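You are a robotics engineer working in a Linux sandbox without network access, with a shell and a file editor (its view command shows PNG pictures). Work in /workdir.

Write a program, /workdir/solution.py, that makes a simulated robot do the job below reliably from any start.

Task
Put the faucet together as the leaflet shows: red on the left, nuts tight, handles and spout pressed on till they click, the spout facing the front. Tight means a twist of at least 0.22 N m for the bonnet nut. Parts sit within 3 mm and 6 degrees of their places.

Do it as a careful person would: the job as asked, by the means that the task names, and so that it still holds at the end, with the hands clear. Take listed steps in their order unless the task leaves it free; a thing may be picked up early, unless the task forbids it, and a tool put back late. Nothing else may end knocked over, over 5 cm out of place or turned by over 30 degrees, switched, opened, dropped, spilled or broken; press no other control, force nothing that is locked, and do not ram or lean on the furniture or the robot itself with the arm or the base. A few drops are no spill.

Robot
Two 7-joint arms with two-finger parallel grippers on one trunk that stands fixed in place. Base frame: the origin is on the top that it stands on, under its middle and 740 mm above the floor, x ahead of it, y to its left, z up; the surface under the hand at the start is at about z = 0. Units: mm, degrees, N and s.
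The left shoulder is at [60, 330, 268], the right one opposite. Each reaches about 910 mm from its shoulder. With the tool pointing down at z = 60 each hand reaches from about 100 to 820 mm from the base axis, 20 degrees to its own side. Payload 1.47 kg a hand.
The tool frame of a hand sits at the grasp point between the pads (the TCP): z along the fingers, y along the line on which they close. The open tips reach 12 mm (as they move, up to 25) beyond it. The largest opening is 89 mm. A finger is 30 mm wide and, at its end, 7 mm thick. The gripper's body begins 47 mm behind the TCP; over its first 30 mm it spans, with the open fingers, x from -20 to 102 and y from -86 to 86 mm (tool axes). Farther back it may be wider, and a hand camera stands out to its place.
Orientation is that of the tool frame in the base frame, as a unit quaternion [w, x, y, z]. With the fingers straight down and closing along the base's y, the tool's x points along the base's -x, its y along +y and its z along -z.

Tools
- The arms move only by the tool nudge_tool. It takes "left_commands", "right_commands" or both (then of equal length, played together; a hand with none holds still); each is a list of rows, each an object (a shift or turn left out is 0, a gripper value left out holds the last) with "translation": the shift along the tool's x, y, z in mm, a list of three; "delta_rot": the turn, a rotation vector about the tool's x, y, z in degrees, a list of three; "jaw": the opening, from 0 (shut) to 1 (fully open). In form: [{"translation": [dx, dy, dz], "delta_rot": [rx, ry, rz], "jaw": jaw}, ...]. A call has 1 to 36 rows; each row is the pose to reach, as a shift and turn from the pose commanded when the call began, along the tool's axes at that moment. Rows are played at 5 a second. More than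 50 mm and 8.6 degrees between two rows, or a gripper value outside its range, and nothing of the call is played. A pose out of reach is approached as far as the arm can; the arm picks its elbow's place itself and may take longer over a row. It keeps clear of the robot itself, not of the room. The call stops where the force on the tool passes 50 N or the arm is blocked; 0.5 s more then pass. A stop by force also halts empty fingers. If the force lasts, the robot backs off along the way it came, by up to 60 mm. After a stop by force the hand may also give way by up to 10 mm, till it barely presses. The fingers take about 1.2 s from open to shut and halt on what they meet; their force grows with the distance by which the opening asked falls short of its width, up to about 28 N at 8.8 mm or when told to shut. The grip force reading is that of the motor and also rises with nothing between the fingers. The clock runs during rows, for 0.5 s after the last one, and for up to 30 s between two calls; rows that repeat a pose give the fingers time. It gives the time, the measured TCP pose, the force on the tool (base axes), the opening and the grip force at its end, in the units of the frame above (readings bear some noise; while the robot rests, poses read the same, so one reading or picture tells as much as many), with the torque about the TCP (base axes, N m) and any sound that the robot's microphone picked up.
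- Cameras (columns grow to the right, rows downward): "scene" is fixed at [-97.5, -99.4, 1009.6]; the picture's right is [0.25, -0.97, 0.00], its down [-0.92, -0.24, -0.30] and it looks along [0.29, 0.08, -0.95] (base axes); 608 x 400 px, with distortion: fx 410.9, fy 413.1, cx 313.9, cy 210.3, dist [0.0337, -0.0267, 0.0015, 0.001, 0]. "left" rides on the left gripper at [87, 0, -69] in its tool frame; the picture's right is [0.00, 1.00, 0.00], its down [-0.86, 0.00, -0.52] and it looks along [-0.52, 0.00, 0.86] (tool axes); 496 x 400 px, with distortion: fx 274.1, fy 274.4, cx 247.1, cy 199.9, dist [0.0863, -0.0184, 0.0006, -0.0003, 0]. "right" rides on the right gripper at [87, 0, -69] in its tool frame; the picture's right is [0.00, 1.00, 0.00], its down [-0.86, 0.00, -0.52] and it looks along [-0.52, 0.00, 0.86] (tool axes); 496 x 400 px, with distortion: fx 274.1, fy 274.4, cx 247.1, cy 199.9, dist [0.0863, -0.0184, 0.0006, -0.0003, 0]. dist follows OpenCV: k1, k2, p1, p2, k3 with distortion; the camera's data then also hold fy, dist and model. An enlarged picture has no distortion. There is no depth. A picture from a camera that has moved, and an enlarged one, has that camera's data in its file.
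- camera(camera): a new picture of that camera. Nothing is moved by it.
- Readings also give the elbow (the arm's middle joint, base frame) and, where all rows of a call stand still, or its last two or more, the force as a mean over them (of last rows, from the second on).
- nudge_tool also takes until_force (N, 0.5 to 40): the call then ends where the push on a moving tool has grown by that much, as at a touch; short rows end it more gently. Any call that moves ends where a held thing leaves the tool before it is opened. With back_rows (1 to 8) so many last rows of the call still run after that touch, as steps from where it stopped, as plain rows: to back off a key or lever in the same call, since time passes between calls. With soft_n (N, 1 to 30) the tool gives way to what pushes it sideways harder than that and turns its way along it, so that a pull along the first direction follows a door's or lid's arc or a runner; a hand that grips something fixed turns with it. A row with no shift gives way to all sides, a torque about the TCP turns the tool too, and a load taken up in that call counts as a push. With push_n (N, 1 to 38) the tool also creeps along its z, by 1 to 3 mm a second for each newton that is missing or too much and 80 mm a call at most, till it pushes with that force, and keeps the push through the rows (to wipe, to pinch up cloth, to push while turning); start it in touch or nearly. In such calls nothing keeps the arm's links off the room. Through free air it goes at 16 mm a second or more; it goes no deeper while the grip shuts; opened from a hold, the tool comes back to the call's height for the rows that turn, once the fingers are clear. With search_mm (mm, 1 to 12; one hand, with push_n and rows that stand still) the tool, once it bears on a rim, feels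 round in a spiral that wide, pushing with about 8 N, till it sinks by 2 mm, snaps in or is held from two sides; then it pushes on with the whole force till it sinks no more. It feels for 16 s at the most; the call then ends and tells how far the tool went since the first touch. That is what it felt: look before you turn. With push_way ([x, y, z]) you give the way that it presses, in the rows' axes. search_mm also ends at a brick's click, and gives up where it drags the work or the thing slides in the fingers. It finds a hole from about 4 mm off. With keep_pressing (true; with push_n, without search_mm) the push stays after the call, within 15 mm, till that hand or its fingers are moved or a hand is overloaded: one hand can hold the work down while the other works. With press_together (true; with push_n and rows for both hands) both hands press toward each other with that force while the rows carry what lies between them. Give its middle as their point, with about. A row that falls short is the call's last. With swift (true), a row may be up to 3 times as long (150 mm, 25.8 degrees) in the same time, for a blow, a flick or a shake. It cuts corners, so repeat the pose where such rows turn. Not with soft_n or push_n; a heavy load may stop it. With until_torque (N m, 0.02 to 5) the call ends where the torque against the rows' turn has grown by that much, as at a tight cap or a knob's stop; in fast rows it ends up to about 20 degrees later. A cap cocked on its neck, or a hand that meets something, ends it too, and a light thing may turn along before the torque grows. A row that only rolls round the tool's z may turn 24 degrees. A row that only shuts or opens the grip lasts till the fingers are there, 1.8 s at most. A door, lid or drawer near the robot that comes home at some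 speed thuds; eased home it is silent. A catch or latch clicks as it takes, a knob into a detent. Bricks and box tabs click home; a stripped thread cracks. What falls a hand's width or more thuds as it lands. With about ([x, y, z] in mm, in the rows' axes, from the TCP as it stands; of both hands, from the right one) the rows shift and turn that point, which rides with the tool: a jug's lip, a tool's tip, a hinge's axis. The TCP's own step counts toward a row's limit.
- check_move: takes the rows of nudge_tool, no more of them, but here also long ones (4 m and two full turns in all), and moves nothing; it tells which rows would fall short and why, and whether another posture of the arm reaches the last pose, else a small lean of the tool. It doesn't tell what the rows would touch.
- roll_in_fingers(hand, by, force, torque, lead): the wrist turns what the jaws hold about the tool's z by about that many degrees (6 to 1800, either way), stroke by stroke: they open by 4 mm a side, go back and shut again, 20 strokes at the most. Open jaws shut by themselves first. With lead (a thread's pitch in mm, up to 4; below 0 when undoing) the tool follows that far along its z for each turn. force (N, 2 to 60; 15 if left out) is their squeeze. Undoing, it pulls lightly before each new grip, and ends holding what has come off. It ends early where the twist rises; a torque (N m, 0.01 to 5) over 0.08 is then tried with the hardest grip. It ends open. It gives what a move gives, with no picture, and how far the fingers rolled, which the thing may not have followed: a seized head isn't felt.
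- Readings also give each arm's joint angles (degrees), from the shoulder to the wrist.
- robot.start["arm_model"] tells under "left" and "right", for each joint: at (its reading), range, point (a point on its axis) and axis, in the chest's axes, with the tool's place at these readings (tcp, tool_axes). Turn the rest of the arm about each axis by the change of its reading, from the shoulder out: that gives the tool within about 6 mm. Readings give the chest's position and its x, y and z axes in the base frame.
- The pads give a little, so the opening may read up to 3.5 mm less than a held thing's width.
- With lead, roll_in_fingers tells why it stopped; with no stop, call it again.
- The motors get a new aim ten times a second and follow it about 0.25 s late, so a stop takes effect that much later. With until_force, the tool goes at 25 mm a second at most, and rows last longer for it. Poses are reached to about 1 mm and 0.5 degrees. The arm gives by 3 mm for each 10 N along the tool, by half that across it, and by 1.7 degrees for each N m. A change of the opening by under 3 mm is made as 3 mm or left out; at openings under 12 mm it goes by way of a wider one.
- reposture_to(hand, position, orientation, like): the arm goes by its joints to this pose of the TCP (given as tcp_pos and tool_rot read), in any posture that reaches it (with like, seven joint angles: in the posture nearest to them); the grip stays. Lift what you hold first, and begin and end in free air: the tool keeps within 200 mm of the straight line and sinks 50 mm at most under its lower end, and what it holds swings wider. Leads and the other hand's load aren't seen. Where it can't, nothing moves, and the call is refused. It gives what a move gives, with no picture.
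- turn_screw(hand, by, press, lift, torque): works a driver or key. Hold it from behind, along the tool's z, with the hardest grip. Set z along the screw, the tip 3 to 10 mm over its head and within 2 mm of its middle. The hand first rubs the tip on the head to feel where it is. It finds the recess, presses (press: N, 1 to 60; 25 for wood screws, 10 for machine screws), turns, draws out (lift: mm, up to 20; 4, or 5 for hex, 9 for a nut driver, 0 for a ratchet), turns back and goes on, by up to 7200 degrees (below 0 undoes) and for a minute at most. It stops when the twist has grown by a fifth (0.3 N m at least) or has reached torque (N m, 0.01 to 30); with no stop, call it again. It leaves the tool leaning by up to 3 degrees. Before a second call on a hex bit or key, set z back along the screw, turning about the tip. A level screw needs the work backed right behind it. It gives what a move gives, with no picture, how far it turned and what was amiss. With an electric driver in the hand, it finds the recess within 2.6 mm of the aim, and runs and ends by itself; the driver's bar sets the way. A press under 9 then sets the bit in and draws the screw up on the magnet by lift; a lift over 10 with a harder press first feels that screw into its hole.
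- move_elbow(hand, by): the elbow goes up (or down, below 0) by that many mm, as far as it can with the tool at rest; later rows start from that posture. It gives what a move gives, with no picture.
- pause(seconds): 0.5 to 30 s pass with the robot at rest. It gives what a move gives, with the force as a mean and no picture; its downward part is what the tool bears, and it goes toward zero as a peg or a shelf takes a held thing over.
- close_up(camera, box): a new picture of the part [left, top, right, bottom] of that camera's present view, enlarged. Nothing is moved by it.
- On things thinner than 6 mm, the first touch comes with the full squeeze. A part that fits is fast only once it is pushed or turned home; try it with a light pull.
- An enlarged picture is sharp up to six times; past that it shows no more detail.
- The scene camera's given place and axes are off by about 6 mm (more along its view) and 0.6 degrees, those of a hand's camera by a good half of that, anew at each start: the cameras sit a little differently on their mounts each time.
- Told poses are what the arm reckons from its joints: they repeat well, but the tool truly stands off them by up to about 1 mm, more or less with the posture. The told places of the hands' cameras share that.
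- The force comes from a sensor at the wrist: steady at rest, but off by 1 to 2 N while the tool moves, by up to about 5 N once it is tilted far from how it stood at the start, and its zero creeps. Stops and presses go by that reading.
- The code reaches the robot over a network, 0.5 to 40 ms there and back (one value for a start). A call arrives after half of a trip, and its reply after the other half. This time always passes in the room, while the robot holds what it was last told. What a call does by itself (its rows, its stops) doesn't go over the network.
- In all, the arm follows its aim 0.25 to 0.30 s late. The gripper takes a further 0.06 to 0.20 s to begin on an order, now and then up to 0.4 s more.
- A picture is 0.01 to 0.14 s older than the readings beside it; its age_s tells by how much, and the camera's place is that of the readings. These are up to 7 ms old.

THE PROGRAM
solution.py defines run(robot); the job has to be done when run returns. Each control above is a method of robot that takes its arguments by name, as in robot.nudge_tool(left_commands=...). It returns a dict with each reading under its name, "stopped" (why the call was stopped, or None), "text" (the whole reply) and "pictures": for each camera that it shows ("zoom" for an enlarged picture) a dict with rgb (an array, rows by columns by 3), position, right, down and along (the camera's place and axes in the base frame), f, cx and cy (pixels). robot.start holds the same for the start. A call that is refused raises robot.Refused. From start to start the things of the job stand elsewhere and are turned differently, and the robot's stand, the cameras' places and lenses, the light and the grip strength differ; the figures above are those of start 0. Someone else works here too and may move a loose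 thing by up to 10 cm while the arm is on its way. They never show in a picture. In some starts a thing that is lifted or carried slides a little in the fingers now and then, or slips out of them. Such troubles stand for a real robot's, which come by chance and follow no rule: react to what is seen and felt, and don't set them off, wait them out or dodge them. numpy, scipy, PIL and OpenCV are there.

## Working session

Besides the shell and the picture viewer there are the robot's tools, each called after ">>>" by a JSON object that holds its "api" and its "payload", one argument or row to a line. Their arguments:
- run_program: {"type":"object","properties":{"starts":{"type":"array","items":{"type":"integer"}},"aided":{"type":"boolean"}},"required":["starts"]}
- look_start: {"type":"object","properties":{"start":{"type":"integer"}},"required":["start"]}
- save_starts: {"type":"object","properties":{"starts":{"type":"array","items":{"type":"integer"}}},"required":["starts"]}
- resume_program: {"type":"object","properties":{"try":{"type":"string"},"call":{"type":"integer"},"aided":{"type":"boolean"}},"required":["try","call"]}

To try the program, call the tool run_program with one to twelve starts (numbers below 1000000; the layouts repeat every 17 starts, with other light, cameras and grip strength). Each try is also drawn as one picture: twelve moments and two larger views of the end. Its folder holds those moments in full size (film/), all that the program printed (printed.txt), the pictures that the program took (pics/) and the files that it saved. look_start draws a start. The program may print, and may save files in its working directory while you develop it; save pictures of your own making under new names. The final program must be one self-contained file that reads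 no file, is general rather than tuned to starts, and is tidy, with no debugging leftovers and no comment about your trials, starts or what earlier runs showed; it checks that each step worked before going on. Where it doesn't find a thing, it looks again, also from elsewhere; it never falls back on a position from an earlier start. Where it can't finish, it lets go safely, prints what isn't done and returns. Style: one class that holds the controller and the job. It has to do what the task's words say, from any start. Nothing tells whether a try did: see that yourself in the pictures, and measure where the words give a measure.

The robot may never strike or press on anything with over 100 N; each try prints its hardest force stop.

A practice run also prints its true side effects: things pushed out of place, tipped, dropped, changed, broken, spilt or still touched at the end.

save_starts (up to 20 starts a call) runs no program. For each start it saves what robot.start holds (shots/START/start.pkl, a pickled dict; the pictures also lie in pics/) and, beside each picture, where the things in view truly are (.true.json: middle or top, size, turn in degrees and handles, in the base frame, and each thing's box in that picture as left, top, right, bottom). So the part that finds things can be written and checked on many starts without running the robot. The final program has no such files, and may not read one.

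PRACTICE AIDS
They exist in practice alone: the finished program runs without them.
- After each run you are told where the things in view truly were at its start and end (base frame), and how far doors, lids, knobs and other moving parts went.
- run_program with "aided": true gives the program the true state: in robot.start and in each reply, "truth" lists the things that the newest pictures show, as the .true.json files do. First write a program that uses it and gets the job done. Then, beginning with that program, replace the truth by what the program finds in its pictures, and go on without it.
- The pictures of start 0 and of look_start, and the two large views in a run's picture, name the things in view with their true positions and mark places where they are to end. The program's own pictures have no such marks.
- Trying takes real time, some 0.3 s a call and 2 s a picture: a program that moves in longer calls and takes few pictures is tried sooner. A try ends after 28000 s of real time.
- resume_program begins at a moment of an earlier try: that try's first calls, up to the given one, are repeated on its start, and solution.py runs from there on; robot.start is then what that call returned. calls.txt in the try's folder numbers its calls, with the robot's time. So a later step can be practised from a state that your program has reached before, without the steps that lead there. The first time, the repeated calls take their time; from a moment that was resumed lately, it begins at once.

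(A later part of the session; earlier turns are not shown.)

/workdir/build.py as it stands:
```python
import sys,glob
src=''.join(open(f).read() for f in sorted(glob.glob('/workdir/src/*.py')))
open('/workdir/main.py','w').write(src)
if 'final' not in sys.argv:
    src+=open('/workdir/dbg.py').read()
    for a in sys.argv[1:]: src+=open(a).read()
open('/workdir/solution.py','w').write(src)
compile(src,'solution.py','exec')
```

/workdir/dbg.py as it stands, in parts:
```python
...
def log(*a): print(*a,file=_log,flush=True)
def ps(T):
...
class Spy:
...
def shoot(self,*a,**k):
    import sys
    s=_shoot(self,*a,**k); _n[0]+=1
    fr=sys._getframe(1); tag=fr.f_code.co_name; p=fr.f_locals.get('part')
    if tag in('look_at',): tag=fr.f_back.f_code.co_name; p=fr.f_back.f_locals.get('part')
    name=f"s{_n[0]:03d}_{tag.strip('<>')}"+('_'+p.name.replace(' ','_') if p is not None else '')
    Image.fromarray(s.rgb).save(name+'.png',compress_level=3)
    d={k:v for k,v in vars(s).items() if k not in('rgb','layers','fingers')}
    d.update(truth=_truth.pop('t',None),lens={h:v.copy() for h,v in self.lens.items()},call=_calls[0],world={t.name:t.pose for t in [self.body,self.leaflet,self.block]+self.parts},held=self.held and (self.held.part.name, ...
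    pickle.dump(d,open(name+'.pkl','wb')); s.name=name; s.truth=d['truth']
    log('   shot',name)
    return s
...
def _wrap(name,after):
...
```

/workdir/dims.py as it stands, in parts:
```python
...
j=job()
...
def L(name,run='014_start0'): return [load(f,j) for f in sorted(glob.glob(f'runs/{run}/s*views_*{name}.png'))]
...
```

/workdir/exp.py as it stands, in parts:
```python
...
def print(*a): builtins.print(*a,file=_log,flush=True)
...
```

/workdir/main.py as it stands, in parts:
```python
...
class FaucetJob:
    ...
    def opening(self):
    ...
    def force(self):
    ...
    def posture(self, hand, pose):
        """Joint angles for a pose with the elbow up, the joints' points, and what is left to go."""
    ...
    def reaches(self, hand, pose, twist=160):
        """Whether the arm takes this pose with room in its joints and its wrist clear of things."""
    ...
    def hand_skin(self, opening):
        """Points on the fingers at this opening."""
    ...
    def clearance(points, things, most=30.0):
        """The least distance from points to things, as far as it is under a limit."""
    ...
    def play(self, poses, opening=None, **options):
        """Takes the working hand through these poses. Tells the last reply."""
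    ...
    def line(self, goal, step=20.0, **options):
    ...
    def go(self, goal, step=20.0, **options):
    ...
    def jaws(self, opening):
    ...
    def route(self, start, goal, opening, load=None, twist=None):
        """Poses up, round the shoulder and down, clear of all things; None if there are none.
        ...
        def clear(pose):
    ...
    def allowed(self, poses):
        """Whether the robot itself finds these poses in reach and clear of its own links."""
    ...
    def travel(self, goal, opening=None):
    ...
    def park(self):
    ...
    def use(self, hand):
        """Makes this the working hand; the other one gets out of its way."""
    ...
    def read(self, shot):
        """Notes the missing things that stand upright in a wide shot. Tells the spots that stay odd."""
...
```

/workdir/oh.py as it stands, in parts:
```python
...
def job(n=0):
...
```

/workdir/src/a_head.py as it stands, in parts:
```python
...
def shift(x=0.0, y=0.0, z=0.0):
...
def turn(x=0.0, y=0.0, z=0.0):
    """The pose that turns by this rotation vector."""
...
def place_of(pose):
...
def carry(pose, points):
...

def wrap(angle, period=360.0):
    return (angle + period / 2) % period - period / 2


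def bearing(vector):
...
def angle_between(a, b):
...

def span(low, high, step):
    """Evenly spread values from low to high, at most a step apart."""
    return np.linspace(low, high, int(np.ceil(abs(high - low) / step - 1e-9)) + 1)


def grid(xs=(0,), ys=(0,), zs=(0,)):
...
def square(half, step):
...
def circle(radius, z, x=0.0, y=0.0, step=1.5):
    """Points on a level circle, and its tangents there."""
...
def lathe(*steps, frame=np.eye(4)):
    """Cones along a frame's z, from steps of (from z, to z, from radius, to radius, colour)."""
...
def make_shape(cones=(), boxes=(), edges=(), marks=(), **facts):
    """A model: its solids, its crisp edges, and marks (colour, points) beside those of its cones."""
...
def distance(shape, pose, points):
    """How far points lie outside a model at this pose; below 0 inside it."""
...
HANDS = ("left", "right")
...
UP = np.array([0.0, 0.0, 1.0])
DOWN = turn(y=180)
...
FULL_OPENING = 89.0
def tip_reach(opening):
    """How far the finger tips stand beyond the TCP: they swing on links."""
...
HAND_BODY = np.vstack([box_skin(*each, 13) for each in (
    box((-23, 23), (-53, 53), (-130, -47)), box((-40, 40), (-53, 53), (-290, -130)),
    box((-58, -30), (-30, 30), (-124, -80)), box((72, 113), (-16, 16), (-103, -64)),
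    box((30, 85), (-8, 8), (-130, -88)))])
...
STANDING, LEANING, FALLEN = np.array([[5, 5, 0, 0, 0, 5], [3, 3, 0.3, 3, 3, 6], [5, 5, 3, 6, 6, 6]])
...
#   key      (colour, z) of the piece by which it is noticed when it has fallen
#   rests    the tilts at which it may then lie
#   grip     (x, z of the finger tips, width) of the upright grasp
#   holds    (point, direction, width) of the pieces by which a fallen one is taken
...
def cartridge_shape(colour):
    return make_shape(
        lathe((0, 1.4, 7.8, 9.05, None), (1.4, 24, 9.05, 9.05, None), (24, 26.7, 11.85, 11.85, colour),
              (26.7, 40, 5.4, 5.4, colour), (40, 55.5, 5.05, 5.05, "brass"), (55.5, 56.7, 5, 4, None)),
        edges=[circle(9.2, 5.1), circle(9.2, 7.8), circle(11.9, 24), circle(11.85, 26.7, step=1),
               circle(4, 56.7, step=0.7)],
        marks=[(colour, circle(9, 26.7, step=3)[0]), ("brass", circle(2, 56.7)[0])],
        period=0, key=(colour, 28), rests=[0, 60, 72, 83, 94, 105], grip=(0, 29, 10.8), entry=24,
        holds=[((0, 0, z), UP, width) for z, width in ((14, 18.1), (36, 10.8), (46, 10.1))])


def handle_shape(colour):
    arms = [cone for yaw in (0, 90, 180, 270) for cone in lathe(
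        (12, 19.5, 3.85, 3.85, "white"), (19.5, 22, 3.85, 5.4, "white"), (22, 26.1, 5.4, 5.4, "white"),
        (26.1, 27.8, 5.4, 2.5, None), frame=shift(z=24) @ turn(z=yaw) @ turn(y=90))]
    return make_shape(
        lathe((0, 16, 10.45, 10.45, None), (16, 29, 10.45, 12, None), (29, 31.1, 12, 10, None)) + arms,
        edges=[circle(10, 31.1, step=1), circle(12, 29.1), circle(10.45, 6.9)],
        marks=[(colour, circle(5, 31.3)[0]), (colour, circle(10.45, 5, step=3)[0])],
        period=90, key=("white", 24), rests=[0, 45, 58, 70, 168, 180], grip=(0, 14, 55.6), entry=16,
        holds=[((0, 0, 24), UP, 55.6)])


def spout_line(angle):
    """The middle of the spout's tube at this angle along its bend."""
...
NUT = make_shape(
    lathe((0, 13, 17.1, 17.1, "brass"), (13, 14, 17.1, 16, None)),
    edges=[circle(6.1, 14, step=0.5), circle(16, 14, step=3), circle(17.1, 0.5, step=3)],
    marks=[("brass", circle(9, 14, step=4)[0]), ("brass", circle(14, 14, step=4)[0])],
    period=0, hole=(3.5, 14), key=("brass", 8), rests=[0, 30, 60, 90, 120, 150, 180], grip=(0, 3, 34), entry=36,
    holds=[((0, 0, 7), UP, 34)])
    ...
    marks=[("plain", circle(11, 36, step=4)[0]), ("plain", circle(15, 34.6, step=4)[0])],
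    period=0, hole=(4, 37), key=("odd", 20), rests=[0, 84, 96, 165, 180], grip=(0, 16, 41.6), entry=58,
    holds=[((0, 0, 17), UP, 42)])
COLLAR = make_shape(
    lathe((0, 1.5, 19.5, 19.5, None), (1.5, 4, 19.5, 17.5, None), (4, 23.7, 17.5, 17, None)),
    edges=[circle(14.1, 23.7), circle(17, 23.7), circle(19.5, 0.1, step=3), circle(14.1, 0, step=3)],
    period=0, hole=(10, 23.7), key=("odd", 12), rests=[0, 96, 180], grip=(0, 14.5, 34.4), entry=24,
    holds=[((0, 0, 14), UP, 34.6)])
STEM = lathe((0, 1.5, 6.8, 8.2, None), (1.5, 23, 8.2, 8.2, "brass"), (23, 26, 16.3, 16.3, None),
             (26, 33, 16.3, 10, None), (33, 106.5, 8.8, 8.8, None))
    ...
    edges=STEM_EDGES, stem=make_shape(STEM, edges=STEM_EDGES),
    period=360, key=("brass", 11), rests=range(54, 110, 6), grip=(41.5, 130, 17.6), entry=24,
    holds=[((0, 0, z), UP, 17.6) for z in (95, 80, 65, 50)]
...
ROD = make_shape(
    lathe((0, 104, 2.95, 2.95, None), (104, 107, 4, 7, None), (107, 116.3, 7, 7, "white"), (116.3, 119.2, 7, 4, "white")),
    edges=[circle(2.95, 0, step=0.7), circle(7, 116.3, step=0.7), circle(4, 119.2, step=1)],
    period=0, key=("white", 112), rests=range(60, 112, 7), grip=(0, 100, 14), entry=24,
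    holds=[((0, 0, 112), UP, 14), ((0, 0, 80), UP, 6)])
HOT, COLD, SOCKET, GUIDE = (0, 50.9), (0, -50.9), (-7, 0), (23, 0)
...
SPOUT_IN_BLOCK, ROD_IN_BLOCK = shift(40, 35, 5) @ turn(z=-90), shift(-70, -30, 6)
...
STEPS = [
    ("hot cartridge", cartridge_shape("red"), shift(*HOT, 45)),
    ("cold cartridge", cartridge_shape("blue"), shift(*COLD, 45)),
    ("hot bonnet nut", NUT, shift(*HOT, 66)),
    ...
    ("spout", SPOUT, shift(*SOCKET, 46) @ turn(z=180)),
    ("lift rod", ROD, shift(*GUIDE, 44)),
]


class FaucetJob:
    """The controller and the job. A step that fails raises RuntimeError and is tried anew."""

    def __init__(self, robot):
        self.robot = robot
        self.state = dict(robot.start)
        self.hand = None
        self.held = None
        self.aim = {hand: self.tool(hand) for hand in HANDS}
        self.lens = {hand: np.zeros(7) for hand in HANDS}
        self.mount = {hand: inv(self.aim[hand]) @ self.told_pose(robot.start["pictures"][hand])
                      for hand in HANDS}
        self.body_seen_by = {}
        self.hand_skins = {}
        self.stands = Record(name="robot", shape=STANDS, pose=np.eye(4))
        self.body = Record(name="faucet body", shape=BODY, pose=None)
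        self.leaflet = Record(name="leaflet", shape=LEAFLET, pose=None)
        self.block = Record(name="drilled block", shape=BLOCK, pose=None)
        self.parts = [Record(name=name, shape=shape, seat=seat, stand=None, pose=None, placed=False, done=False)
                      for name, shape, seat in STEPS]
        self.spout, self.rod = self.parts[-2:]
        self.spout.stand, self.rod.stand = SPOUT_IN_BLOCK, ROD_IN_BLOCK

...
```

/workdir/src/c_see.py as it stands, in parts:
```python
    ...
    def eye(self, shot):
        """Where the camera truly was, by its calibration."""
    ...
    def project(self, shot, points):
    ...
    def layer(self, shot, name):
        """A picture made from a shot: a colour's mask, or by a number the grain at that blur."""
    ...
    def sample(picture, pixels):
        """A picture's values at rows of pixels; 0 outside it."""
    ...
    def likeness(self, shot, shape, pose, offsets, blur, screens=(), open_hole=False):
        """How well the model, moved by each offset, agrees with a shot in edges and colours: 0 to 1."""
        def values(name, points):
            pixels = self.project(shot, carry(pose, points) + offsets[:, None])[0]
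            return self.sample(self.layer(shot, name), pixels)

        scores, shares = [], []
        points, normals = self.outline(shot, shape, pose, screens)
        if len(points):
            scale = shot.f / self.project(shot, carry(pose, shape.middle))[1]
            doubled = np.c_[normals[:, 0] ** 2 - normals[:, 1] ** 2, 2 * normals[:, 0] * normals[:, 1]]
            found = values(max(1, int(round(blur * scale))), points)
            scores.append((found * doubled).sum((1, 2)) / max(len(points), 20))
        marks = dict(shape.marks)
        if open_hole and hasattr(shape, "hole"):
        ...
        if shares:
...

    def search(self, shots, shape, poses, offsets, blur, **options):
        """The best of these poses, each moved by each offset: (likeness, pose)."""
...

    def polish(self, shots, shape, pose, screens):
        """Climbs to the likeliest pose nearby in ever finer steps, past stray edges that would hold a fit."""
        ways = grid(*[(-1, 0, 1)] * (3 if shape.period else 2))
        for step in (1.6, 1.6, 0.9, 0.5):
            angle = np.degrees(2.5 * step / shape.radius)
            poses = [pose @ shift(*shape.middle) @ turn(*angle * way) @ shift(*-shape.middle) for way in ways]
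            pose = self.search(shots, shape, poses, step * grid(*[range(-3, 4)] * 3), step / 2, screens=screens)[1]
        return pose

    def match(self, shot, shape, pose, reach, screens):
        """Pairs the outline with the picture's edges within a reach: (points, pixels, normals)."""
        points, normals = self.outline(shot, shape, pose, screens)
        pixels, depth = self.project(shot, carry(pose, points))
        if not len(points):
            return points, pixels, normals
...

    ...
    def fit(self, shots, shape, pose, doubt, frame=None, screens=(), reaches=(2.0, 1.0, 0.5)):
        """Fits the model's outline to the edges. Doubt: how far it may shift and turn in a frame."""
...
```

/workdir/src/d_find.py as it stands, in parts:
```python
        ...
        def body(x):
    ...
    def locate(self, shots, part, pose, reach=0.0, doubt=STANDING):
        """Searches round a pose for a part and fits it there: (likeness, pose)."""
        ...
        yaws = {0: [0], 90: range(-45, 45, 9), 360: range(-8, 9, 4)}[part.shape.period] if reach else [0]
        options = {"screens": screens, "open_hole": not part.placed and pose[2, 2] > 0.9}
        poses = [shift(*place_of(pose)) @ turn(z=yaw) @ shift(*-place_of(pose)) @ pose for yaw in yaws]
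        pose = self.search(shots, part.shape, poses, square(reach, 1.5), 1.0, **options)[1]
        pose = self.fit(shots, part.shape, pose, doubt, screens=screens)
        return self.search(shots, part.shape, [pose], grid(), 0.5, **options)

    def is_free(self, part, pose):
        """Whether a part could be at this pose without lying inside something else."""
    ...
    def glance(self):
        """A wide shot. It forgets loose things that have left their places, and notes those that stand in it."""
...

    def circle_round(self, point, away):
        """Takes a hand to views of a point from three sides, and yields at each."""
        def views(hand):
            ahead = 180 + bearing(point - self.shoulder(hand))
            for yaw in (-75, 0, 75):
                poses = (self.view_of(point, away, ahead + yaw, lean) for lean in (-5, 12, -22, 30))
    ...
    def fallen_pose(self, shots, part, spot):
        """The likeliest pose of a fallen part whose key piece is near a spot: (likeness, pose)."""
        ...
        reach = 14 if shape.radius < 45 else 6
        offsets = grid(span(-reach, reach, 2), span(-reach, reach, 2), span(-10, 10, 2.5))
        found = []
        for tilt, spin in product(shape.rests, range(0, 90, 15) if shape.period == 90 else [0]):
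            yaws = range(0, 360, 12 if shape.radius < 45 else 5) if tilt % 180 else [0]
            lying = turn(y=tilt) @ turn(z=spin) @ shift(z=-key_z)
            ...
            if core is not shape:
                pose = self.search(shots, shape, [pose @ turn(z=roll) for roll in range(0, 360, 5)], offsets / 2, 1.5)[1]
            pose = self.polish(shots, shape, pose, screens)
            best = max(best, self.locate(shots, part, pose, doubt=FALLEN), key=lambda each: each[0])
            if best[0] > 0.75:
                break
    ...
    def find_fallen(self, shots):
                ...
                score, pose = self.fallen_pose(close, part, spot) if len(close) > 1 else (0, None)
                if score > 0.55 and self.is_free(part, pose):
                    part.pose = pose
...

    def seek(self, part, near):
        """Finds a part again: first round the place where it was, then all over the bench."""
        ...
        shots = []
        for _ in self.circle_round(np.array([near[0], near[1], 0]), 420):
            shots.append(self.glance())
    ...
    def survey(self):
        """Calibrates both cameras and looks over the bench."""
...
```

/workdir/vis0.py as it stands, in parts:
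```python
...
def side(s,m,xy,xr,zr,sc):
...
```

View /workdir/v/m.png

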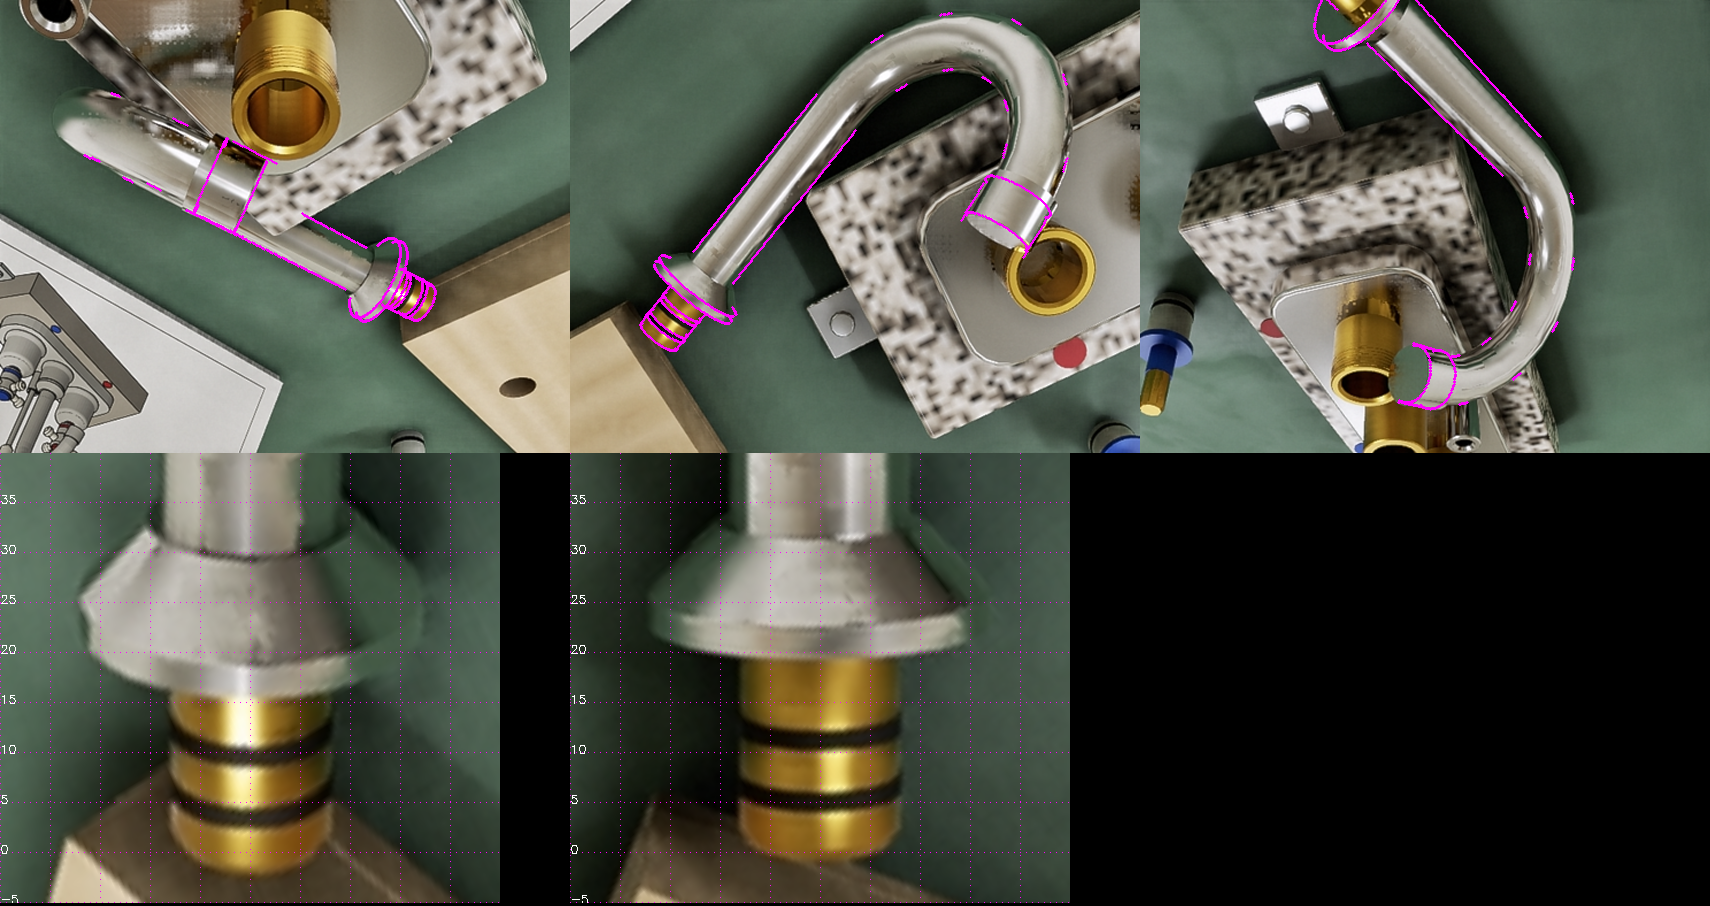

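```bash
cd /workdir && python3 - <<'EOF'
a=open('/workdir/src/a_head.py').read()
i=a.index('STEM = '); k=a.index('    period=360')
a=a[:i]+'''STEM = lathe((0, 1.8, 6.8, 8, None), (1.8, 6.2, 8, 8, "brass"), (6.2, 14.2, 8, 8, None), (14.2, 23, 8, 8, "brass"),
             (23, 26, 17, 17, None), (26, 33.5, 17, 9, None), (33.5, 106.5, 8.8, 8.8, None))
STEM_EDGES = [circle(8.05, z, step=1) for z in (6.2, 8.2, 12.2, 14.2)] + [circle(17, 23), circle(17, 26), circle(9, 33.5)]
NOZZLE = shift(*spout_line(168)) @ turn(y=168)
SPOUT = make_shape(
    STEM + [(spout_line(a), spout_line(a + 12), 8.8, 8.8, None) for a in range(0, 168, 12)]
    + lathe((-1.2, 13, 10.3, 10.3, None), frame=NOZZLE), stem=make_shape(STEM, edges=STEM_EDGES),
    edges=STEM_EDGES + [(carry(NOZZLE, points), ways @ NOZZLE[:3, :3].T)
                        for points, ways in (circle(10.3, -1.2, step=1), circle(10.3, 13, step=1))],
'''+a[k:]
open('/workdir/src/a_head.py','w').write(a)
EOF
cat > t1.py <<'EOF'
from dims import *
ss=L('spout','014_start11'); j.block.pose=shift(355,341)@turn(z=-90); j.parts[5].pose=None
t=time.time(); sc,pose=j.fallen_pose(ss,j.spout,np.array([406,228,32.])); print(sc,ps(pose),time.time()-t)
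EOF
python3 t1.py
```

```text
0.4549928951848208 [400.3,235.0,20.2][177.0,84.6,109.0] 106.31152629852295
```

```bash
cd /workdir && python3 - <<'EOF'
c=open('src/c_see.py').read()
i=c.index('    def polish'); k=c.index('    def match(self')
c=c[:i]+'''    def polish(self, shots, shape, pose, screens):
        """Climbs to the likeliest pose nearby with ever finer samples, past stray edges that would hold a fit."""
        dice, spread = np.random.default_rng(0), 9 * np.eye(6)
        for blur in (1.6, 1.3, 1.0, 0.8, 0.6, 0.5, 0.4):
            samples = dice.multivariate_normal(np.zeros(6), spread, 900)
            moves = samples * np.repeat([1, np.degrees(1.5 / shape.radius)], 3)
            scores = np.mean([self.likeness(shot, shape, pose, moves, blur, screens) for shot in shots], 0)
            best = scores.argsort()[-40:]
            move, middle = moves[best].mean(0), carry(pose, shape.middle)
            pose = shift(*middle + move[:3]) @ turn(*move[3:]) @ shift(*-middle) @ pose
            spread = samples[best].T @ samples[best] / len(best)
        return pose

'''+c[k:]
c=c.replace('''        """How well the model, moved by each offset, agrees with a shot in edges and colours: 0 to 1."""
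        def values(name, points):
            pixels = self.project(shot, carry(pose, points) + offsets[:, None])[0]
            return self.sample(self.layer(shot, name), pixels)
''','''        """How well the model agrees with a shot in edges and colours, from 0 to 1, at each offset.

        An offset is a shift, or a shift and a small turn about the model's middle.
        """
        def values(name, points):
            moved = carry(pose, points) + offsets[:, None, :3]
            if offsets.shape[1] > 3:
                moved += np.cross(np.radians(offsets[:, None, 3:]), (points - shape.middle) @ pose[:3, :3].T)
            return self.sample(self.layer(shot, name), self.project(shot, moved)[0])
''')
open('src/c_see.py','w').write(c)
d=open('/workdir/src/d_find.py').read()
d=d.replace('''                pose = self.search(shots, shape, [pose @ turn(z=roll) for roll in range(0, 360, 5)], offsets / 2, 1.5)[1]
''','''                pose = self.polish(shots, core, pose, screens)
                rolls = sorted((pose @ turn(z=roll) for roll in range(0, 360, 4)), key=lambda each: -each[2, 0])
                pose = self.search(shots, shape, rolls[:52], offsets / 3, 1.5)[1]
''')
open('/workdir/src/d_find.py','w').write(d)
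EOF
cat > t1.py <<'EOF'
from dims import *
ss=L('spout','014_start11'); j.block.pose=shift(355,341)@turn(z=-90); j.parts[5].pose=None
T=shift(400.5,235.0,20.2)@turn(z=-151.9)@turn(y=-48.6)@turn(x=-98.4)
print([[round(float(j.search([s],SPOUT,[T],grid(),b,screens=[j.body])[0]),2) for s in ss] for b in (.3,.5,1,1.5)])
P=j.polish
def pol(*a):
    t=time.time(); r=P(*a); print('  pol',ps(a[2]),ps(r),time.time()-t); return r
j.polish=pol
import cProfile,pstats
pr=cProfile.Profile(); pr.enable()
t=time.time(); sc,pose=j.fallen_pose(ss,j.spout,np.array([406,228,32.])); print(sc,ps(pose),time.time()-t)
pr.disable(); pstats.Stats(pr).sort_stats('tottime').print_stats(6)
EOF
python3 t1.py
```

```text
[[0.54, 0.59, 0.19], [0.54, 0.59, 0.19], [0.43, 0.55, 0.2], [0.35, 0.52, 0.2]]
  pol [399.4,233.9,23.1][-180.0,84.0,115.0] [401.0,235.5,20.6][-141.4,82.1,150.2] 0.9261724948883057
  pol [401.0,235.5,20.6][-99.0,-46.6,-152.0] [400.8,235.3,21.2][-101.4,-47.2,-149.7] 2.234734296798706
  pol [399.4,232.0,22.0][65.0,90.0,0.0] [401.1,235.5,20.0][-171.8,84.4,119.5] 1.2728984355926514
  pol [401.1,235.5,20.8][-97.6,-42.6,-153.6] [400.8,235.2,21.5][-101.5,-47.6,-149.6] 1.6627607345581055
  pol [404.3,234.1,30.7][180.0,78.0,110.0] [401.1,235.5,20.0][179.0,84.4,110.2] 0.7968339920043945
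  pol [401.1,235.5,20.9][-98.0,-45.6,-153.0] [400.8,235.3,21.3][-101.6,-47.1,-149.6] 2.136781930923462
0.43525906737949543 [400.2,234.7,21.7][-101.2,-47.6,-149.6] 76.26087021827698
         3560084 function calls (3559919 primitive calls) in 76.261 seconds

   Ordered by: internal time
   List reduced from 361 to 6 due to restriction <6>

   ncalls  tottime  percall  cumtime  percall filename:lineno(function)
    14922   16.938    0.001   24.776    0.002 <string>:132(distance)
    16151   11.371    0.001   21.872    0.001 <string>:565(project)
   111140   10.732    0.000   10.774    0.000 <string>:40(carry)
   191825    8.690    0.000    8.690    0.000 {method 'reduce' of 'numpy.ufunc' objects}
     5507    7.172    0.001   35.817    0.007 <string>:650(values)
     5534    5.012    0.001    5.012    0.001 {remap}

<string>:933: UserWarning: Gimbal lock detected. Setting third angle to zero since it is not possible to uniquely determine all angles.
```

```bash
cd /workdir && cat > src/e_plan.py <<'EOF'

    # ------------------------------------------------------------ choosing a grasp

    @staticmethod
    def resting(part):
        """A part's pose; without its slight lean where it stands."""
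        if not upright(part.pose):
            return part.pose
        return shift(*carry(part.pose, 12 * UP) - 12 * UP) @ turn(z=bearing(part.pose[:3, 0]))

    @staticmethod
    def upright_grasps(shape, lean):
        """(Tool pose in the part's frame, width). A leaning tool holds with the low corner of its pads."""
        x, tip, width = shape.grip
        return [(shift(x, 0, tip + 0.12 * lean) @ turn(z=yaw) @ turn(y=angle)
                 @ shift(-8 * np.sign(angle), 0, tip_reach(width)) @ DOWN, width)
                for yaw in range(0, 360, shape.period or 15) for angle in {lean, -lean}]

    @staticmethod
    def fallen_grasps(part):
        """(Tool pose in the part's frame, width), with the pads square to a piece of the part."""
        grasps = []
        for (point, way, width), roll, lean, depth in product(part.shape.holds, range(0, 360, 15),
                                                               range(-180, 180, 10), (13, 8, 4)):
            corner = 7 * np.sin(np.radians(2 * lean)) * (depth < 10)
            frame = shift(*point) @ turn(y=angle_between(UP, way)) @ turn(z=roll) @ turn(y=lean)
            x_up, y_up, z_up = (part.pose @ frame)[2, :3]
            if z_up > 0.55 and abs(y_up) < 0.6 and (part.shape.period != 90 or roll % 90 == 0):
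                grasps.append((frame @ shift(abs(corner) * np.sign(x_up), 0, tip_reach(width) - depth) @ DOWN, width))
        return grasps

    def stance(self, hand, tool, width, things):
        """How awkward it is to take or let go at a tool pose, and the opening for it; None if it can't be done."""
        if self.room(tool, width, things) < 1:
            return None
        for gap in (22, 14, 7):
            room = min(self.room(shift(z=up) @ tool, width + gap, things) for up in (0, 15, 35, 70))
            if room > gap / 7:
                if not all(self.reaches(hand, shift(z=up) @ tool) for up in (0, 80)):
                    return None
                angles = self.posture(hand, tool)[0]
                cost = (22 - gap) / 2 + max(0, 8 - room) + (angles[6] / 90) ** 2 + ((angles[3] - 110) / 40) ** 4
                return Record(cost=cost + (lean_of(tool) / 15) ** 2, opening=width + gap)
        return None

    def plans(self, part, grasps, goals, drops=(0,)):
        """Ways to take a part and leave it at one of these poses, the easiest first."""
        things, pose, picks = self.things(but=[part]), self.resting(part), []
        for grasp, width in grasps:
            if (min(lean_of(goal @ grasp) for goal in goals) < 57
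                    and self.room(pose @ grasp, width + 3, [Record(shape=part.shape, pose=pose)]) > 0.5):
                bite = -distance(part.shape, np.eye(4), carry(grasp, grid(span(-14, 14, 4), (0,), tip_reach(width) - np.arange(0, 24, 4))))
                for hand in HANDS:
                    take = self.stance(hand, pose @ grasp, width, things)
                    if take:
                        take.cost += (hand != self.hand) + 60 / (1 + (bite > 0).sum())
                        picks.append(Record(hand=hand, grasp=grasp, width=width, take=take))
        picks.sort(key=lambda pick: pick.take.cost)
        for first in range(0, min(len(picks), 96), 8):
            plans = []
            for pick, drop in product(picks[first:first + 8], drops):
                tools = [(shift(z=drop) @ goal @ pick.grasp, goal) for goal in goals]
                ways = [(self.stance(pick.hand, tool, pick.width, things), goal) for tool, goal in tools if lean_of(tool) < 57]
                ways = sorted((way for way in ways if way[0]), key=lambda way: way[0].cost)
                plans += [Record(**vars(pick), leave=leave, goal=goal, drop=drop) for leave, goal in ways[:2]]
            yield from sorted(plans, key=lambda plan: plan.take.cost + plan.leave.cost + plan.drop)

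    def choose(self, part, plans):
        """The first plan that has a clear way and that the robot itself finds in reach; else None."""
        for plan in islice(plans, 30):
            self.use(plan.hand)
            take, leave = self.resting(part) @ plan.grasp, shift(z=plan.drop) @ plan.goal @ plan.grasp
            there = self.route(self.aim[self.hand], take, plan.take.opening)
            on = self.route(take, leave, plan.width, carry(inv(plan.grasp), part.shape.skin), self.posture(self.hand, take)[0][6])
            if there and on and self.allowed(there) and self.allowed(there + on):
                return plan
        return None

    def plan_to_seat(self, part):
        seats = [self.body.pose @ part.seat @ turn(z=yaw) for yaw in range(0, 360, part.shape.period or 15)]
        drops = (0, 11) if part.shape is COLLAR else (0,)
        for lean in (0, 14, 26, 38):
            plan = self.choose(part, self.plans(part, self.upright_grasps(part.shape, lean), seats, drops))
            if plan:
                return plan
        raise RuntimeError("neither hand can take it where it stands")

    def free_spot(self, part, near):
        """A roomy place on the mat, handy to an arm and not far away."""
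        spots = grid(span(240, 460, 20), span(-480, 480, 20))
        room = np.min([distance(thing.shape, thing.pose, spots + 15 * UP) for thing in self.things(but=[part])], 0)
        return spots[(np.minimum(room, 100) - 0.08 * norm(spots - near, axis=1)).argmax()]

    def rests_for(self, part, near, tilt=0):
        """Poses in which a part can be put by: in its hole of the block, or on the mat at this tilt."""
        if part.stand is not None and self.block.pose is not None:
            return [self.block.pose @ part.stand @ turn(z=yaw) for yaw in range(-120, 121, 20)]
        lying = [turn(y=tilt) @ turn(z=spin) for spin in (range(45, 360, part.shape.period or 30) if tilt else [0])]
        spot = self.free_spot(part, near) - carry(lying[0], part.shape.skin)[:, 2].min() * UP
        return [shift(*spot) @ turn(z=yaw) @ pose for yaw in range(0, 360, 30) for pose in lying]
EOF
cat > src/f_job.py <<'EOF'

    # ------------------------------------------------------------ taking and leaving

    def take(self, part, plan):
        """Looks at a part once more from just above it, comes down gently and grips it."""
        self.travel(shift(z=45) @ self.resting(part) @ plan.grasp, FULL_OPENING)
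        before, part.near = part.pose, carry(part.pose, part.shape.middle)
        self.glance()
        shot = self.shoot(carry(before, part.shape.skin), 12)
        score, pose = self.locate([shot], part, before, 6, LEANING if part.stand is not None and upright(before) else STANDING)
        if score < (0.55 if upright(before) else 0.35):
            part.pose = None if part.pose is before else part.pose
            raise RuntimeError("it is no longer where it was")
        part.pose = pose
        tool = self.resting(part) @ plan.grasp
        if self.room(tool, plan.take.opening, self.things(but=[part])) < 0:
            raise RuntimeError("something has come in the way of the hand")
        self.jaws(plan.take.opening)
        self.come_down(tool)
        self.jaws(0)
        self.held = Record(part=part, pose=inv(plan.grasp), width=plan.width)
        self.look_in_hand(on_the_mat=upright(pose) and part.stand is None)

    def come_down(self, tool):
        """Lowers the empty hand to a pose, and lifts it again if it meets anything."""
        start = self.aim[self.hand]
        if self.line(tool, 5, until_force=6)["short"] and self.tool()[2, 3] > tool[2, 3] + 2:
            self.go(start)
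            raise RuntimeError("the hand met something on its way down")

    def holds(self):
        return self.held is not None and abs(self.opening() - self.held.width) < 4

    def check_hold(self):
        if not self.holds():
            raise RuntimeError("it is not in the fingers")
        self.held.part.near = carry(self.tool() @ self.held.pose, self.held.part.shape.middle)

    def look_in_hand(self, on_the_mat=False):
        """Measures how the part sits between the pads, where it may have slid or swung."""
        self.check_hold()
        shape, tool = self.held.part.shape, self.tool()
        pose, pads, screens = tool @ self.held.pose, tool @ shift(z=14), self.things(but=[self.stands])
        shots = [self.shoot(carry(pose, shape.skin), 8)]
        if on_the_mat:
            pose = self.search(shots, shape, [pose], square(2, 0.5), 0.4)[1]
            pose = self.fit(shots, shape, pose, np.array([2, 2, 0, 0, 0, 0]), reaches=(1.0, 0.5))
        else:
            swings = [pads @ turn(y=angle) @ inv(pads) @ pose for angle in span(-12, 12, 120 / shape.radius)]
            slides = grid(span(-7, 7, 1), (0,), span(-3, 10, 1)) @ tool[:3, :3].T
            slid = self.search(shots, shape, swings, slides, 0.6, screens=screens)[1]
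            doubt = np.array([3, 0.3, 1, 0.5, 5, bool(shape.period)])
            guesses = [pose] + [self.fit(shots, shape, start, doubt, pads, screens) for start in (pose, slid)]
            scores = [self.search(shots, shape, [guess], grid(), 0.15, screens=screens)[0] for guess in guesses]
            pose = guesses[np.argmax(np.add(scores, (0.06, 0.03, 0)))]
        self.held.pose = inv(tool) @ pose

    def settle(self, goal):
        """Comes down to a pose from just above it, making up for what the arm falls short."""
        self.go(shift(z=4) @ goal, 10)
        for up, next_up in ((4, 2), (2, 0)):
            miss = place_of(goal) + up * UP - place_of(self.tool())
            self.play([shift(*0.8 * miss + (next_up - up) * UP) @ self.aim[self.hand]] * 2)

    def sink(self, tool, force):
        """Sinks straight toward a height till something resists. Tells how far it stays over it."""
        self.line(shift(z=tool[2, 3] - self.tool()[2, 3] - 1 - 0.3 * force) @ self.aim[self.hand], 2, until_force=force)
        self.check_hold()
        return self.tool()[2, 3] - tool[2, 3]

    def feel_way_in(self, tool, entry, snug):
        """Lowers the held part onto its seat; where it meets a rim, it tries a little to each side."""
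        self.settle(shift(z=entry + 2) @ tool)
        middle, best, probes = tool, np.inf, []
        for _ in range(45):
            short = self.sink(tool, 7)
            if snug and short < entry - 1.5:
                short = self.sink(shift(z=-3) @ tool, 30) - 3
            if short < 2:
                return
            if short < best - 1.5:
                best, probes = short, list(PROBES)
                middle = shift(*(place_of(self.tool()) - place_of(tool))[:2]) @ tool
            if not probes:
                break
            self.go(shift(z=4) @ self.tool())
            self.settle(shift(*probes.pop(0)[:2], best + 2) @ middle)
        raise RuntimeError("it doesn't go onto its seat")

    def let_go(self, pose, opening):
        """Opens the hand on a part that now rests at this pose, and lifts the hand off it."""
        part, self.held = self.held.part, None
        part.pose = pose
        self.ease()
        self.jaws(opening)
        top = carry(pose, part.shape.skin)[:, 2].max()
        self.go(shift(z=top + 20 - carry(self.tool(), self.hand_skin(opening))[:, 2].min()) @ self.tool(), 8)

    def leave(self, plan, seated):
        """Carries the held part to its goal and lets go of it there."""
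        part = self.held.part
        self.go(shift(z=30) @ self.tool(), 6)
        self.check_hold()
        self.travel(shift(z=part.shape.entry + 22) @ plan.goal @ inv(self.held.pose))
        self.look_in_hand()
        self.unloaded = self.force()
        tool = shift(z=plan.drop) @ plan.goal @ inv(self.held.pose)
        if seated or part.stand is not None:
            self.feel_way_in(tool, part.shape.entry - plan.drop, seated and part in self.parts[:2])
        else:
            self.go(shift(z=8) @ tool, 10)
            self.sink(shift(z=-2) @ tool, 3)
        self.let_go(plan.goal, plan.leave.opening)

    def ease(self):
        """Takes the load off the hand, so that nothing springs when it opens or lifts."""
        for _ in range(4):
            load = self.force() - self.unloaded
            if norm(load) < 3:
                break
            self.play([shift(*load * (0.12, 0.12, 0.22)) @ self.aim[self.hand]] * 2)

    def stand_up(self, part):
        """Sets a fallen part upright, or one that lies on its head onto its side."""
        for tilt in (0, part.shape.side):
            plans = self.plans(part, self.fallen_grasps(part), self.rests_for(part, place_of(part.pose), tilt))
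            plan = self.choose(part, plans)
            if plan:
                self.take(part, plan)
                self.leave(plan, seated=False)
                return self.seek(part)
        raise RuntimeError("neither hand can take it where it lies")

    # ------------------------------------------------------------ the steps

    def measure(self, part):
        """Where a fitted part sits, in the frame of its seat."""
        seat = self.body.pose @ part.seat
        top = carry(seat, part.shape.middle)
        shots = [self.shoot(carry(seat, part.shape.skin), 8) for _ in self.circle_round(top, 300, (-65, 65))]
        screens = self.things(but=[part, self.stands])
        yaws = [seat @ turn(z=yaw) for yaw in (range(-20, 21, 4) if part.shape.period else [0])]
        pose = self.search(shots, part.shape, yaws, grid(zs=span(-8, 16, 1)), 0.6, screens=screens)[1]
        score, pose = self.locate(shots, part, pose, doubt=np.array([1, 1, 3, 0, 0, 5]))
        if score < 0.45:
            part.pose, part.placed = None, False
            raise RuntimeError("it is not on its seat")
        return inv(seat) @ pose

    def over(self, part, x, tip, opening, sweep=0):
        """An upright tool pose on a fitted part, with room for the hand to turn on by a sweep; else None."""
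        spot, things = self.body.pose @ part.seat @ shift(x, 0, tip + tip_reach(opening)), self.things(but=[part])
        tools = [spot @ turn(z=yaw) @ DOWN for yaw in range(0, 360, 15)]
        for tool in sorted(tools, key=lambda tool: abs(self.posture(self.hand, tool @ turn(z=sweep / 2))[0][6])):
            turned = [tool @ turn(z=angle) for angle in span(0, sweep, 15)]
            if all(self.clearance(carry(pose, HAND_BODY), things) > 12 and self.reaches(self.hand, pose) for pose in turned):
                return tool
        return None

    def tighten(self, part):
        """Runs a bonnet nut down, stroke by stroke, till the wrist feels the twist that is asked."""
        tool, sweep = next(((tool, sweep) for sweep in (180, 120, 60)
                            if (tool := self.over(part, 0, 4, 34, sweep)) is not None), (None, 0))
        if tool is None:
            raise RuntimeError("the hand has no room to turn")
        self.travel(shift(z=45) @ tool, 46)
        self.come_down(shift(z=-part.turned * PITCH / 360) @ tool)
        while part.turned < 2200:
            reply = self.robot.roll_in_fingers(hand=self.hand, by=sweep, lead=PITCH, torque=TIGHT)
            self.state.update(reply)
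            self.aim[self.hand] = self.tool()
            part.turned += reply["fingers rolled"]
            if "rose to the torque" in reply["text"]:
                self.go(shift(z=45) @ self.tool(), 10)
                return
            self.go(shift(z=-min(part.turned * PITCH / 360, 5)) @ tool @ turn(z=sweep / 2))
            self.go(shift(z=-min(part.turned * PITCH / 360, 5)) @ tool)
        raise RuntimeError("it doesn't get tight")

    def press_home(self, part):
        """Presses on a part with the shut finger tips, harder and harder, till it clicks."""
        x = part.shape.grip[0]
        tool = self.over(part, x, part.shape.skin[:, 2].max(), 0)
        if tool is None:
            raise RuntimeError("the hand has no room to press")
        self.travel(shift(z=25) @ tool)
        self.jaws(0)
        self.settle(shift(z=12) @ tool)
        self.unloaded = self.force()
        part.clicked = "snap" in self.line(shift(z=-16) @ self.aim[self.hand], 2, until_force=4)["text"]
        for _ in range(20):
            load = self.force() - self.unloaded
            if part.clicked or load[2] > 41:
                break
            step = shift(*0.12 * load[:2], -1.2)
            part.clicked = "snap" in self.play([step @ self.aim[self.hand]] * 3)["text"]
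        self.ease()
        self.go(shift(z=25) @ self.aim[self.hand], 8)
        if not part.clicked:
            raise RuntimeError("it didn't click")

    def install(self, part):
        if not part.placed:
            self.make_ready(part)
            plan = self.plan_to_seat(part)
            self.take(part, plan)
            self.leave(plan, seated=True)
            part.placed = True
        if part.shape is NUT:
            self.tighten(part)
        elif part.shape.period and not part.clicked:
            self.press_home(part)
        self.measure(part)
        part.done = True

    def make_ready(self, part):
        """Sees to it that a part is known and stands upright."""
        if part.pose is None:
            self.seek(part)
        for _ in range(3):
            if not upright(part.pose):
                self.stand_up(part)
        if not upright(part.pose):
            raise RuntimeError("it doesn't stay upright")

    def recover(self):
        """After a step went wrong: puts down what is held and lifts the hand clear."""
        if self.holds():
            part = self.held.part
            self.go(shift(z=part.shape.entry + 10) @ self.tool(), 6)
            for goal in self.rests_for(part, place_of(self.tool())):
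                leave = self.stance(self.hand, goal @ inv(self.held.pose), self.held.width, self.things())
                if leave:
                    return self.leave(Record(goal=goal, drop=0, leave=leave), seated=False)
        if self.held:
            self.held.part.pose, width, self.held = None, self.held.width, None
            self.jaws(max(width, self.opening()) + 7)
        self.go(shift(z=np.clip(240 - self.tool()[2, 3], 0, 60)) @ self.tool(), 10)

    def attempt(self, step, part):
        """Does a step on a part, anew from what is then seen and felt if it goes wrong."""
        for tries_left in range(6, -1, -1):
            try:
                return step(part)
            except (RuntimeError, self.robot.Refused) as trouble:
                print(f"{part.name}: {trouble}")
                if not tries_left:
                    raise
                self.recover()

    def run(self):
        self.survey()
        for part in (self.spout, self.rod):
            self.attempt(self.make_ready, part)
        for part in self.parts:
            self.attempt(self.install, part)
        self.park()


def run(robot):
    FaucetJob(robot).run()
EOF
python3 - <<'EOF'
a=open('/workdir/src/a_head.py').read()
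a=a.replace('''def span(low''','''def upright(pose):
    return angle_between(UP, pose[:3, 2]) < 12


def lean_of(tool):
    return np.degrees(np.arccos(np.clip(-tool[2, 2], -1, 1)))


def span(low''')
a=a.replace("rests=[0, 60, 72, 83, 94, 105], grip=(0, 29, 10.8), entry=24,","rests=[0, 60, 83, 105], side=83, grip=(0, 29, 10.8), entry=23.5,")
a=a.replace("rests=[0, 45, 58, 70, 168, 180], ","rests=[0, 58, 174], side=58, ")
a=a.replace("rests=[0, 30, 60, 90, 120, 150, 180], ","rests=range(0, 181, 30), side=90, ")
a=a.replace("rests=[0, 84, 96, 165, 180], ","rests=[0, 96, 165, 180], side=96, ")
a=a.replace("rests=[0, 96, 180], ","rests=[0, 96, 180], side=96, ")
a=a.replace("rests=range(54, 110, 6), ","rests=range(55, 110, 10), side=90, ").replace("rests=range(60, 112, 7), ","rests=range(58, 112, 10), side=88, ")
a=a.replace("#   rests    the tilts at which it may then lie\n","#   rests    the tilts at which it may then lie; side: its tilt when it lies on its side\n")
a=a.replace("shift(*HOT, 45)","shift(*HOT, 44.5)").replace("shift(*COLD, 45)","shift(*COLD, 44.5)")
a=a.replace('''    ("lift rod", ROD, shift(*GUIDE, 44)),
]
''','''    ("lift rod", ROD, shift(*GUIDE, 44)),
]
PITCH = 1.5  # of the bonnet nut's thread
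TIGHT = 0.32  # N m, well over the least twist that the task asks for
PROBES = np.vstack([circle(radius, 0, step=1.4)[0] for radius in (1, 2, 3)])
''')
a=a.replace('''Record(name=name, shape=shape, seat=seat, stand=None, pose=None, placed=False, done=False)
                      for''','''Record(name=name, shape=shape, seat=seat, stand=None, pose=None, near=np.array([350, 0, 0]),
                             placed=False, turned=0, clicked=False, done=False) for''')
a=a.replace("        self.held = None\n","        self.held = None\n        self.unloaded = np.zeros(3)\n")
open('/workdir/src/a_head.py','w').write(a)
d=open('/workdir/src/d_find.py').read()
d=d.replace("def seek(self, part, near):","def seek(self, part):").replace("np.array([near[0], near[1], 0])","part.near * (1, 1, 0)")
d=d.replace("def circle_round(self, point, away):","def circle_round(self, point, away, yaws=(-75, 0, 75)):").replace("for yaw in (-75, 0, 75):","for yaw in yaws:").replace("from three sides, and yields","from several sides, and yields")
d=d.replace("        pose = self.fit(shots, part.shape, pose, doubt, screens=screens)\n","        doubt = doubt * (1, 1, 1, 1, 1, bool(part.shape.period) or not upright(pose))\n        pose = self.fit(shots, part.shape, pose, doubt, screens=screens)\n")
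d=d.replace("not part.placed and pose[2, 2] > 0.9","not part.placed and upright(pose)")
d=d.replace("offsets = grid(span(-reach, reach, 2), span(-reach, reach, 2), span(-10, 10, 2.5))","offsets = grid(span(-reach, reach, 3), span(-reach, reach, 3), span(-10, 10, 3))").replace("12 if shape.radius < 45 else 5)","15 if shape.radius < 45 else 8)")
d=d.replace("if score > 0.55 and self.is_free(part, pose):","if score > 0.42 and self.is_free(part, pose):").replace("if best[0] > 0.75:","if best[0] > 0.62:")
open('/workdir/src/d_find.py','w').write(d)
f=open('/workdir/src/f_job.py').read()
f=f.replace('seated and part in self.parts[:2]','seated and "cartridge" in part.name')
open('/workdir/src/f_job.py','w').write(f)
g=open('/workdir/dbg.py').read()
g=g.replace("if tag in('look_at',):","if tag in('look_at','<listcomp>'):")
g+='''_wrap('choose',lambda s,r,part,plans:r and f'{part.name} {r.hand} take {ps(s.resting(part)@r.grasp@DOWN)} {r.take.cost:.1f} o{r.take.opening} leave {ps(r.goal@r.grasp@DOWN)} {r.leave.cost:.1f} o{r.leave.opening} drop {r.drop}' or 'none')
_wrap('look_in_hand',lambda s,r,**k:f'{s.held.part.name} {ps(DOWN@s.held.pose)}')
_wrap('measure',lambda s,r,part:f'{part.name} {ps(r)}')
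_wrap('sink',lambda s,r,tool,f:f'short {r:.1f} off {(s.tool()-tool)[:2,3]}')
_wrap('fallen_pose',lambda s,r,shots,part,spot:f'{part.name} {spot} {r[0]:.2f} {ps(r[1])}')
for _k in('install','take','leave','seek','stand_up','tighten','press_home','recover'): _wrap(_k,lambda s,r,*a,**k:'ok')
def run(robot):
    j=FaucetJob(Spy(robot))
    try: j.run()
    except Exception: log(traceback.format_exc()); print('CRASH',traceback.format_exc()[-300:])
'''
open('/workdir/dbg.py','w').write(g)
EOF
python3 build.py; cat > t4.py <<'EOF'
from oh import *
import re
j=job()
T=open('v/truth.txt').read().split('START ')[1:]
for n in map(int,sys.argv[1:]):
  txt=T[n]
  rows=[(m[1],eval(m[2]),float(m[3]),int(m[4])) for m in re.finditer(r'    ([a-z ]+) (\[.*?\]) \[.*?\] (\S+) (\d+)',txt)]
  for t in j.parts+[j.block,j.leaflet]: t.pose=None
  for name,c,yaw,tilt in rows:
    if name=='drilled block': j.block.pose=shift(*c[:2])@turn(z=yaw); j.spout.pose=j.block.pose@SPOUT_IN_BLOCK; j.rod.pose=j.block.pose@ROD_IN_BLOCK
    elif name=='leaflet': j.leaflet.pose=shift(*c[:2])@turn(z=yaw+90)@shift(-96)
    elif name not in('faucet spout','lift rod'):
        p=next(p for p in j.parts if name in p.name and p.pose is None); p.pose=shift(*c[:2])@turn(z=yaw)
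  j.body.pose=shift(370,-50)
  j.hand='left'
  for part in j.parts:
    t=time.time()
    seats=[j.body.pose@part.seat@turn(z=yaw) for yaw in range(0,360,part.shape.period or 15)]
    for lean in (0,14,26,38):
        r=next(j.plans(part,j.upright_grasps(part.shape,lean),seats,(0,11) if part.shape is COLLAR else (0,)),None)
        if r: break
    print(part.name,r and f'{r.hand} take {ps(j.resting(part)@r.grasp@DOWN)} {r.take.cost:.1f} o{r.take.opening} leave {ps(r.goal@r.grasp@DOWN)} {r.leave.cost:.1f} o{r.leave.opening} drop {r.drop}',round(time.time()-t,1))
    part.pose=seats[0]
EOF
python3 t4.py 0
```

```text
hot cartridge left take [284.0,-5.0,53.6][0.0,-0.0,130.0] 5.1 o32.8 leave [370.0,0.9,98.1][0.0,-0.0,135.0] 0.1 o32.8 drop 0 5.5
cold cartridge right take [164.4,272.7,57.8][0.0,-26.0,159.0] 7.8 o32.8 leave [373.1,-99.1,102.3][0.0,-26.0,-150.0] 3.0 o32.8 drop 0 4.9
hot bonnet nut left take [140.2,-231.7,31.5][0.0,-26.0,-158.0] 8.2 o56 leave [372.4,-1.5,97.5][0.0,-26.0,135.0] 3.0 o56 drop 0 5.7
cold bonnet nut left take [257.0,-159.0,27.3][0.0,-0.0,106.0] 2.4 o56 leave [370.0,-100.9,93.3][0.0,-0.0,120.0] 0.0 o56 drop 0 5.4
hot trim bell right take [217.0,51.0,39.6][0.0,-0.0,-113.0] 2.9 o63.6 leave [370.0,0.9,83.6][0.0,-0.0,-120.0] 0.1 o63.6 drop 0 7.9
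cold trim bell left take [240.0,-87.0,39.6][0.0,-0.0,147.0] 1.5 o63.6 leave [370.0,-100.9,83.6][-0.0,-0.0,120.0] 0.0 o63.6 drop 0 7.3
spout collar left take [430.0,-221.0,38.8][0.0,-0.0,121.0] 3.1 o56.4 leave [363.0,-50.0,82.8][0.0,-0.0,105.0] 2.7 o56.4 drop 11 8.9
hot handle right take [369.0,-370.0,35.6][0.0,-0.0,-178.0] 5.4 o77.6 leave [370.0,0.9,121.6][0.0,-0.0,-90.0] 0.3 o77.6 drop 0 0.4
cold handle left take [344.0,-281.0,35.6][0.0,-0.0,147.0] 3.0 o77.6 leave [370.0,-100.9,121.6][0.0,-0.0,90.0] 0.2 o77.6 drop 0 0.9
spout left take [381.2,205.9,159.8][0.0,-0.0,-162.0] 3.2 o39.6 leave [321.5,-50.0,200.8][0.0,-0.0,180.0] 0.4 o39.6 drop 0 0.1
lift rod left take [324.8,303.3,130.7][0.0,0.0,168.0] 7.4 o36 leave [393.0,-50.0,168.7][0.0,-0.0,165.0] 0.1 o36 drop 0 3.6
```

```bash
cd /workdir && sed -i 's/(0, 11) if part.shape is COLLAR/(0, 13) if part.shape is COLLAR/; s/(angles\[3\] - 110) \/ 40/(angles[3] - 122) \/ 40/' src/e_plan.py && python3 build.py
```

```text
(no output)
```

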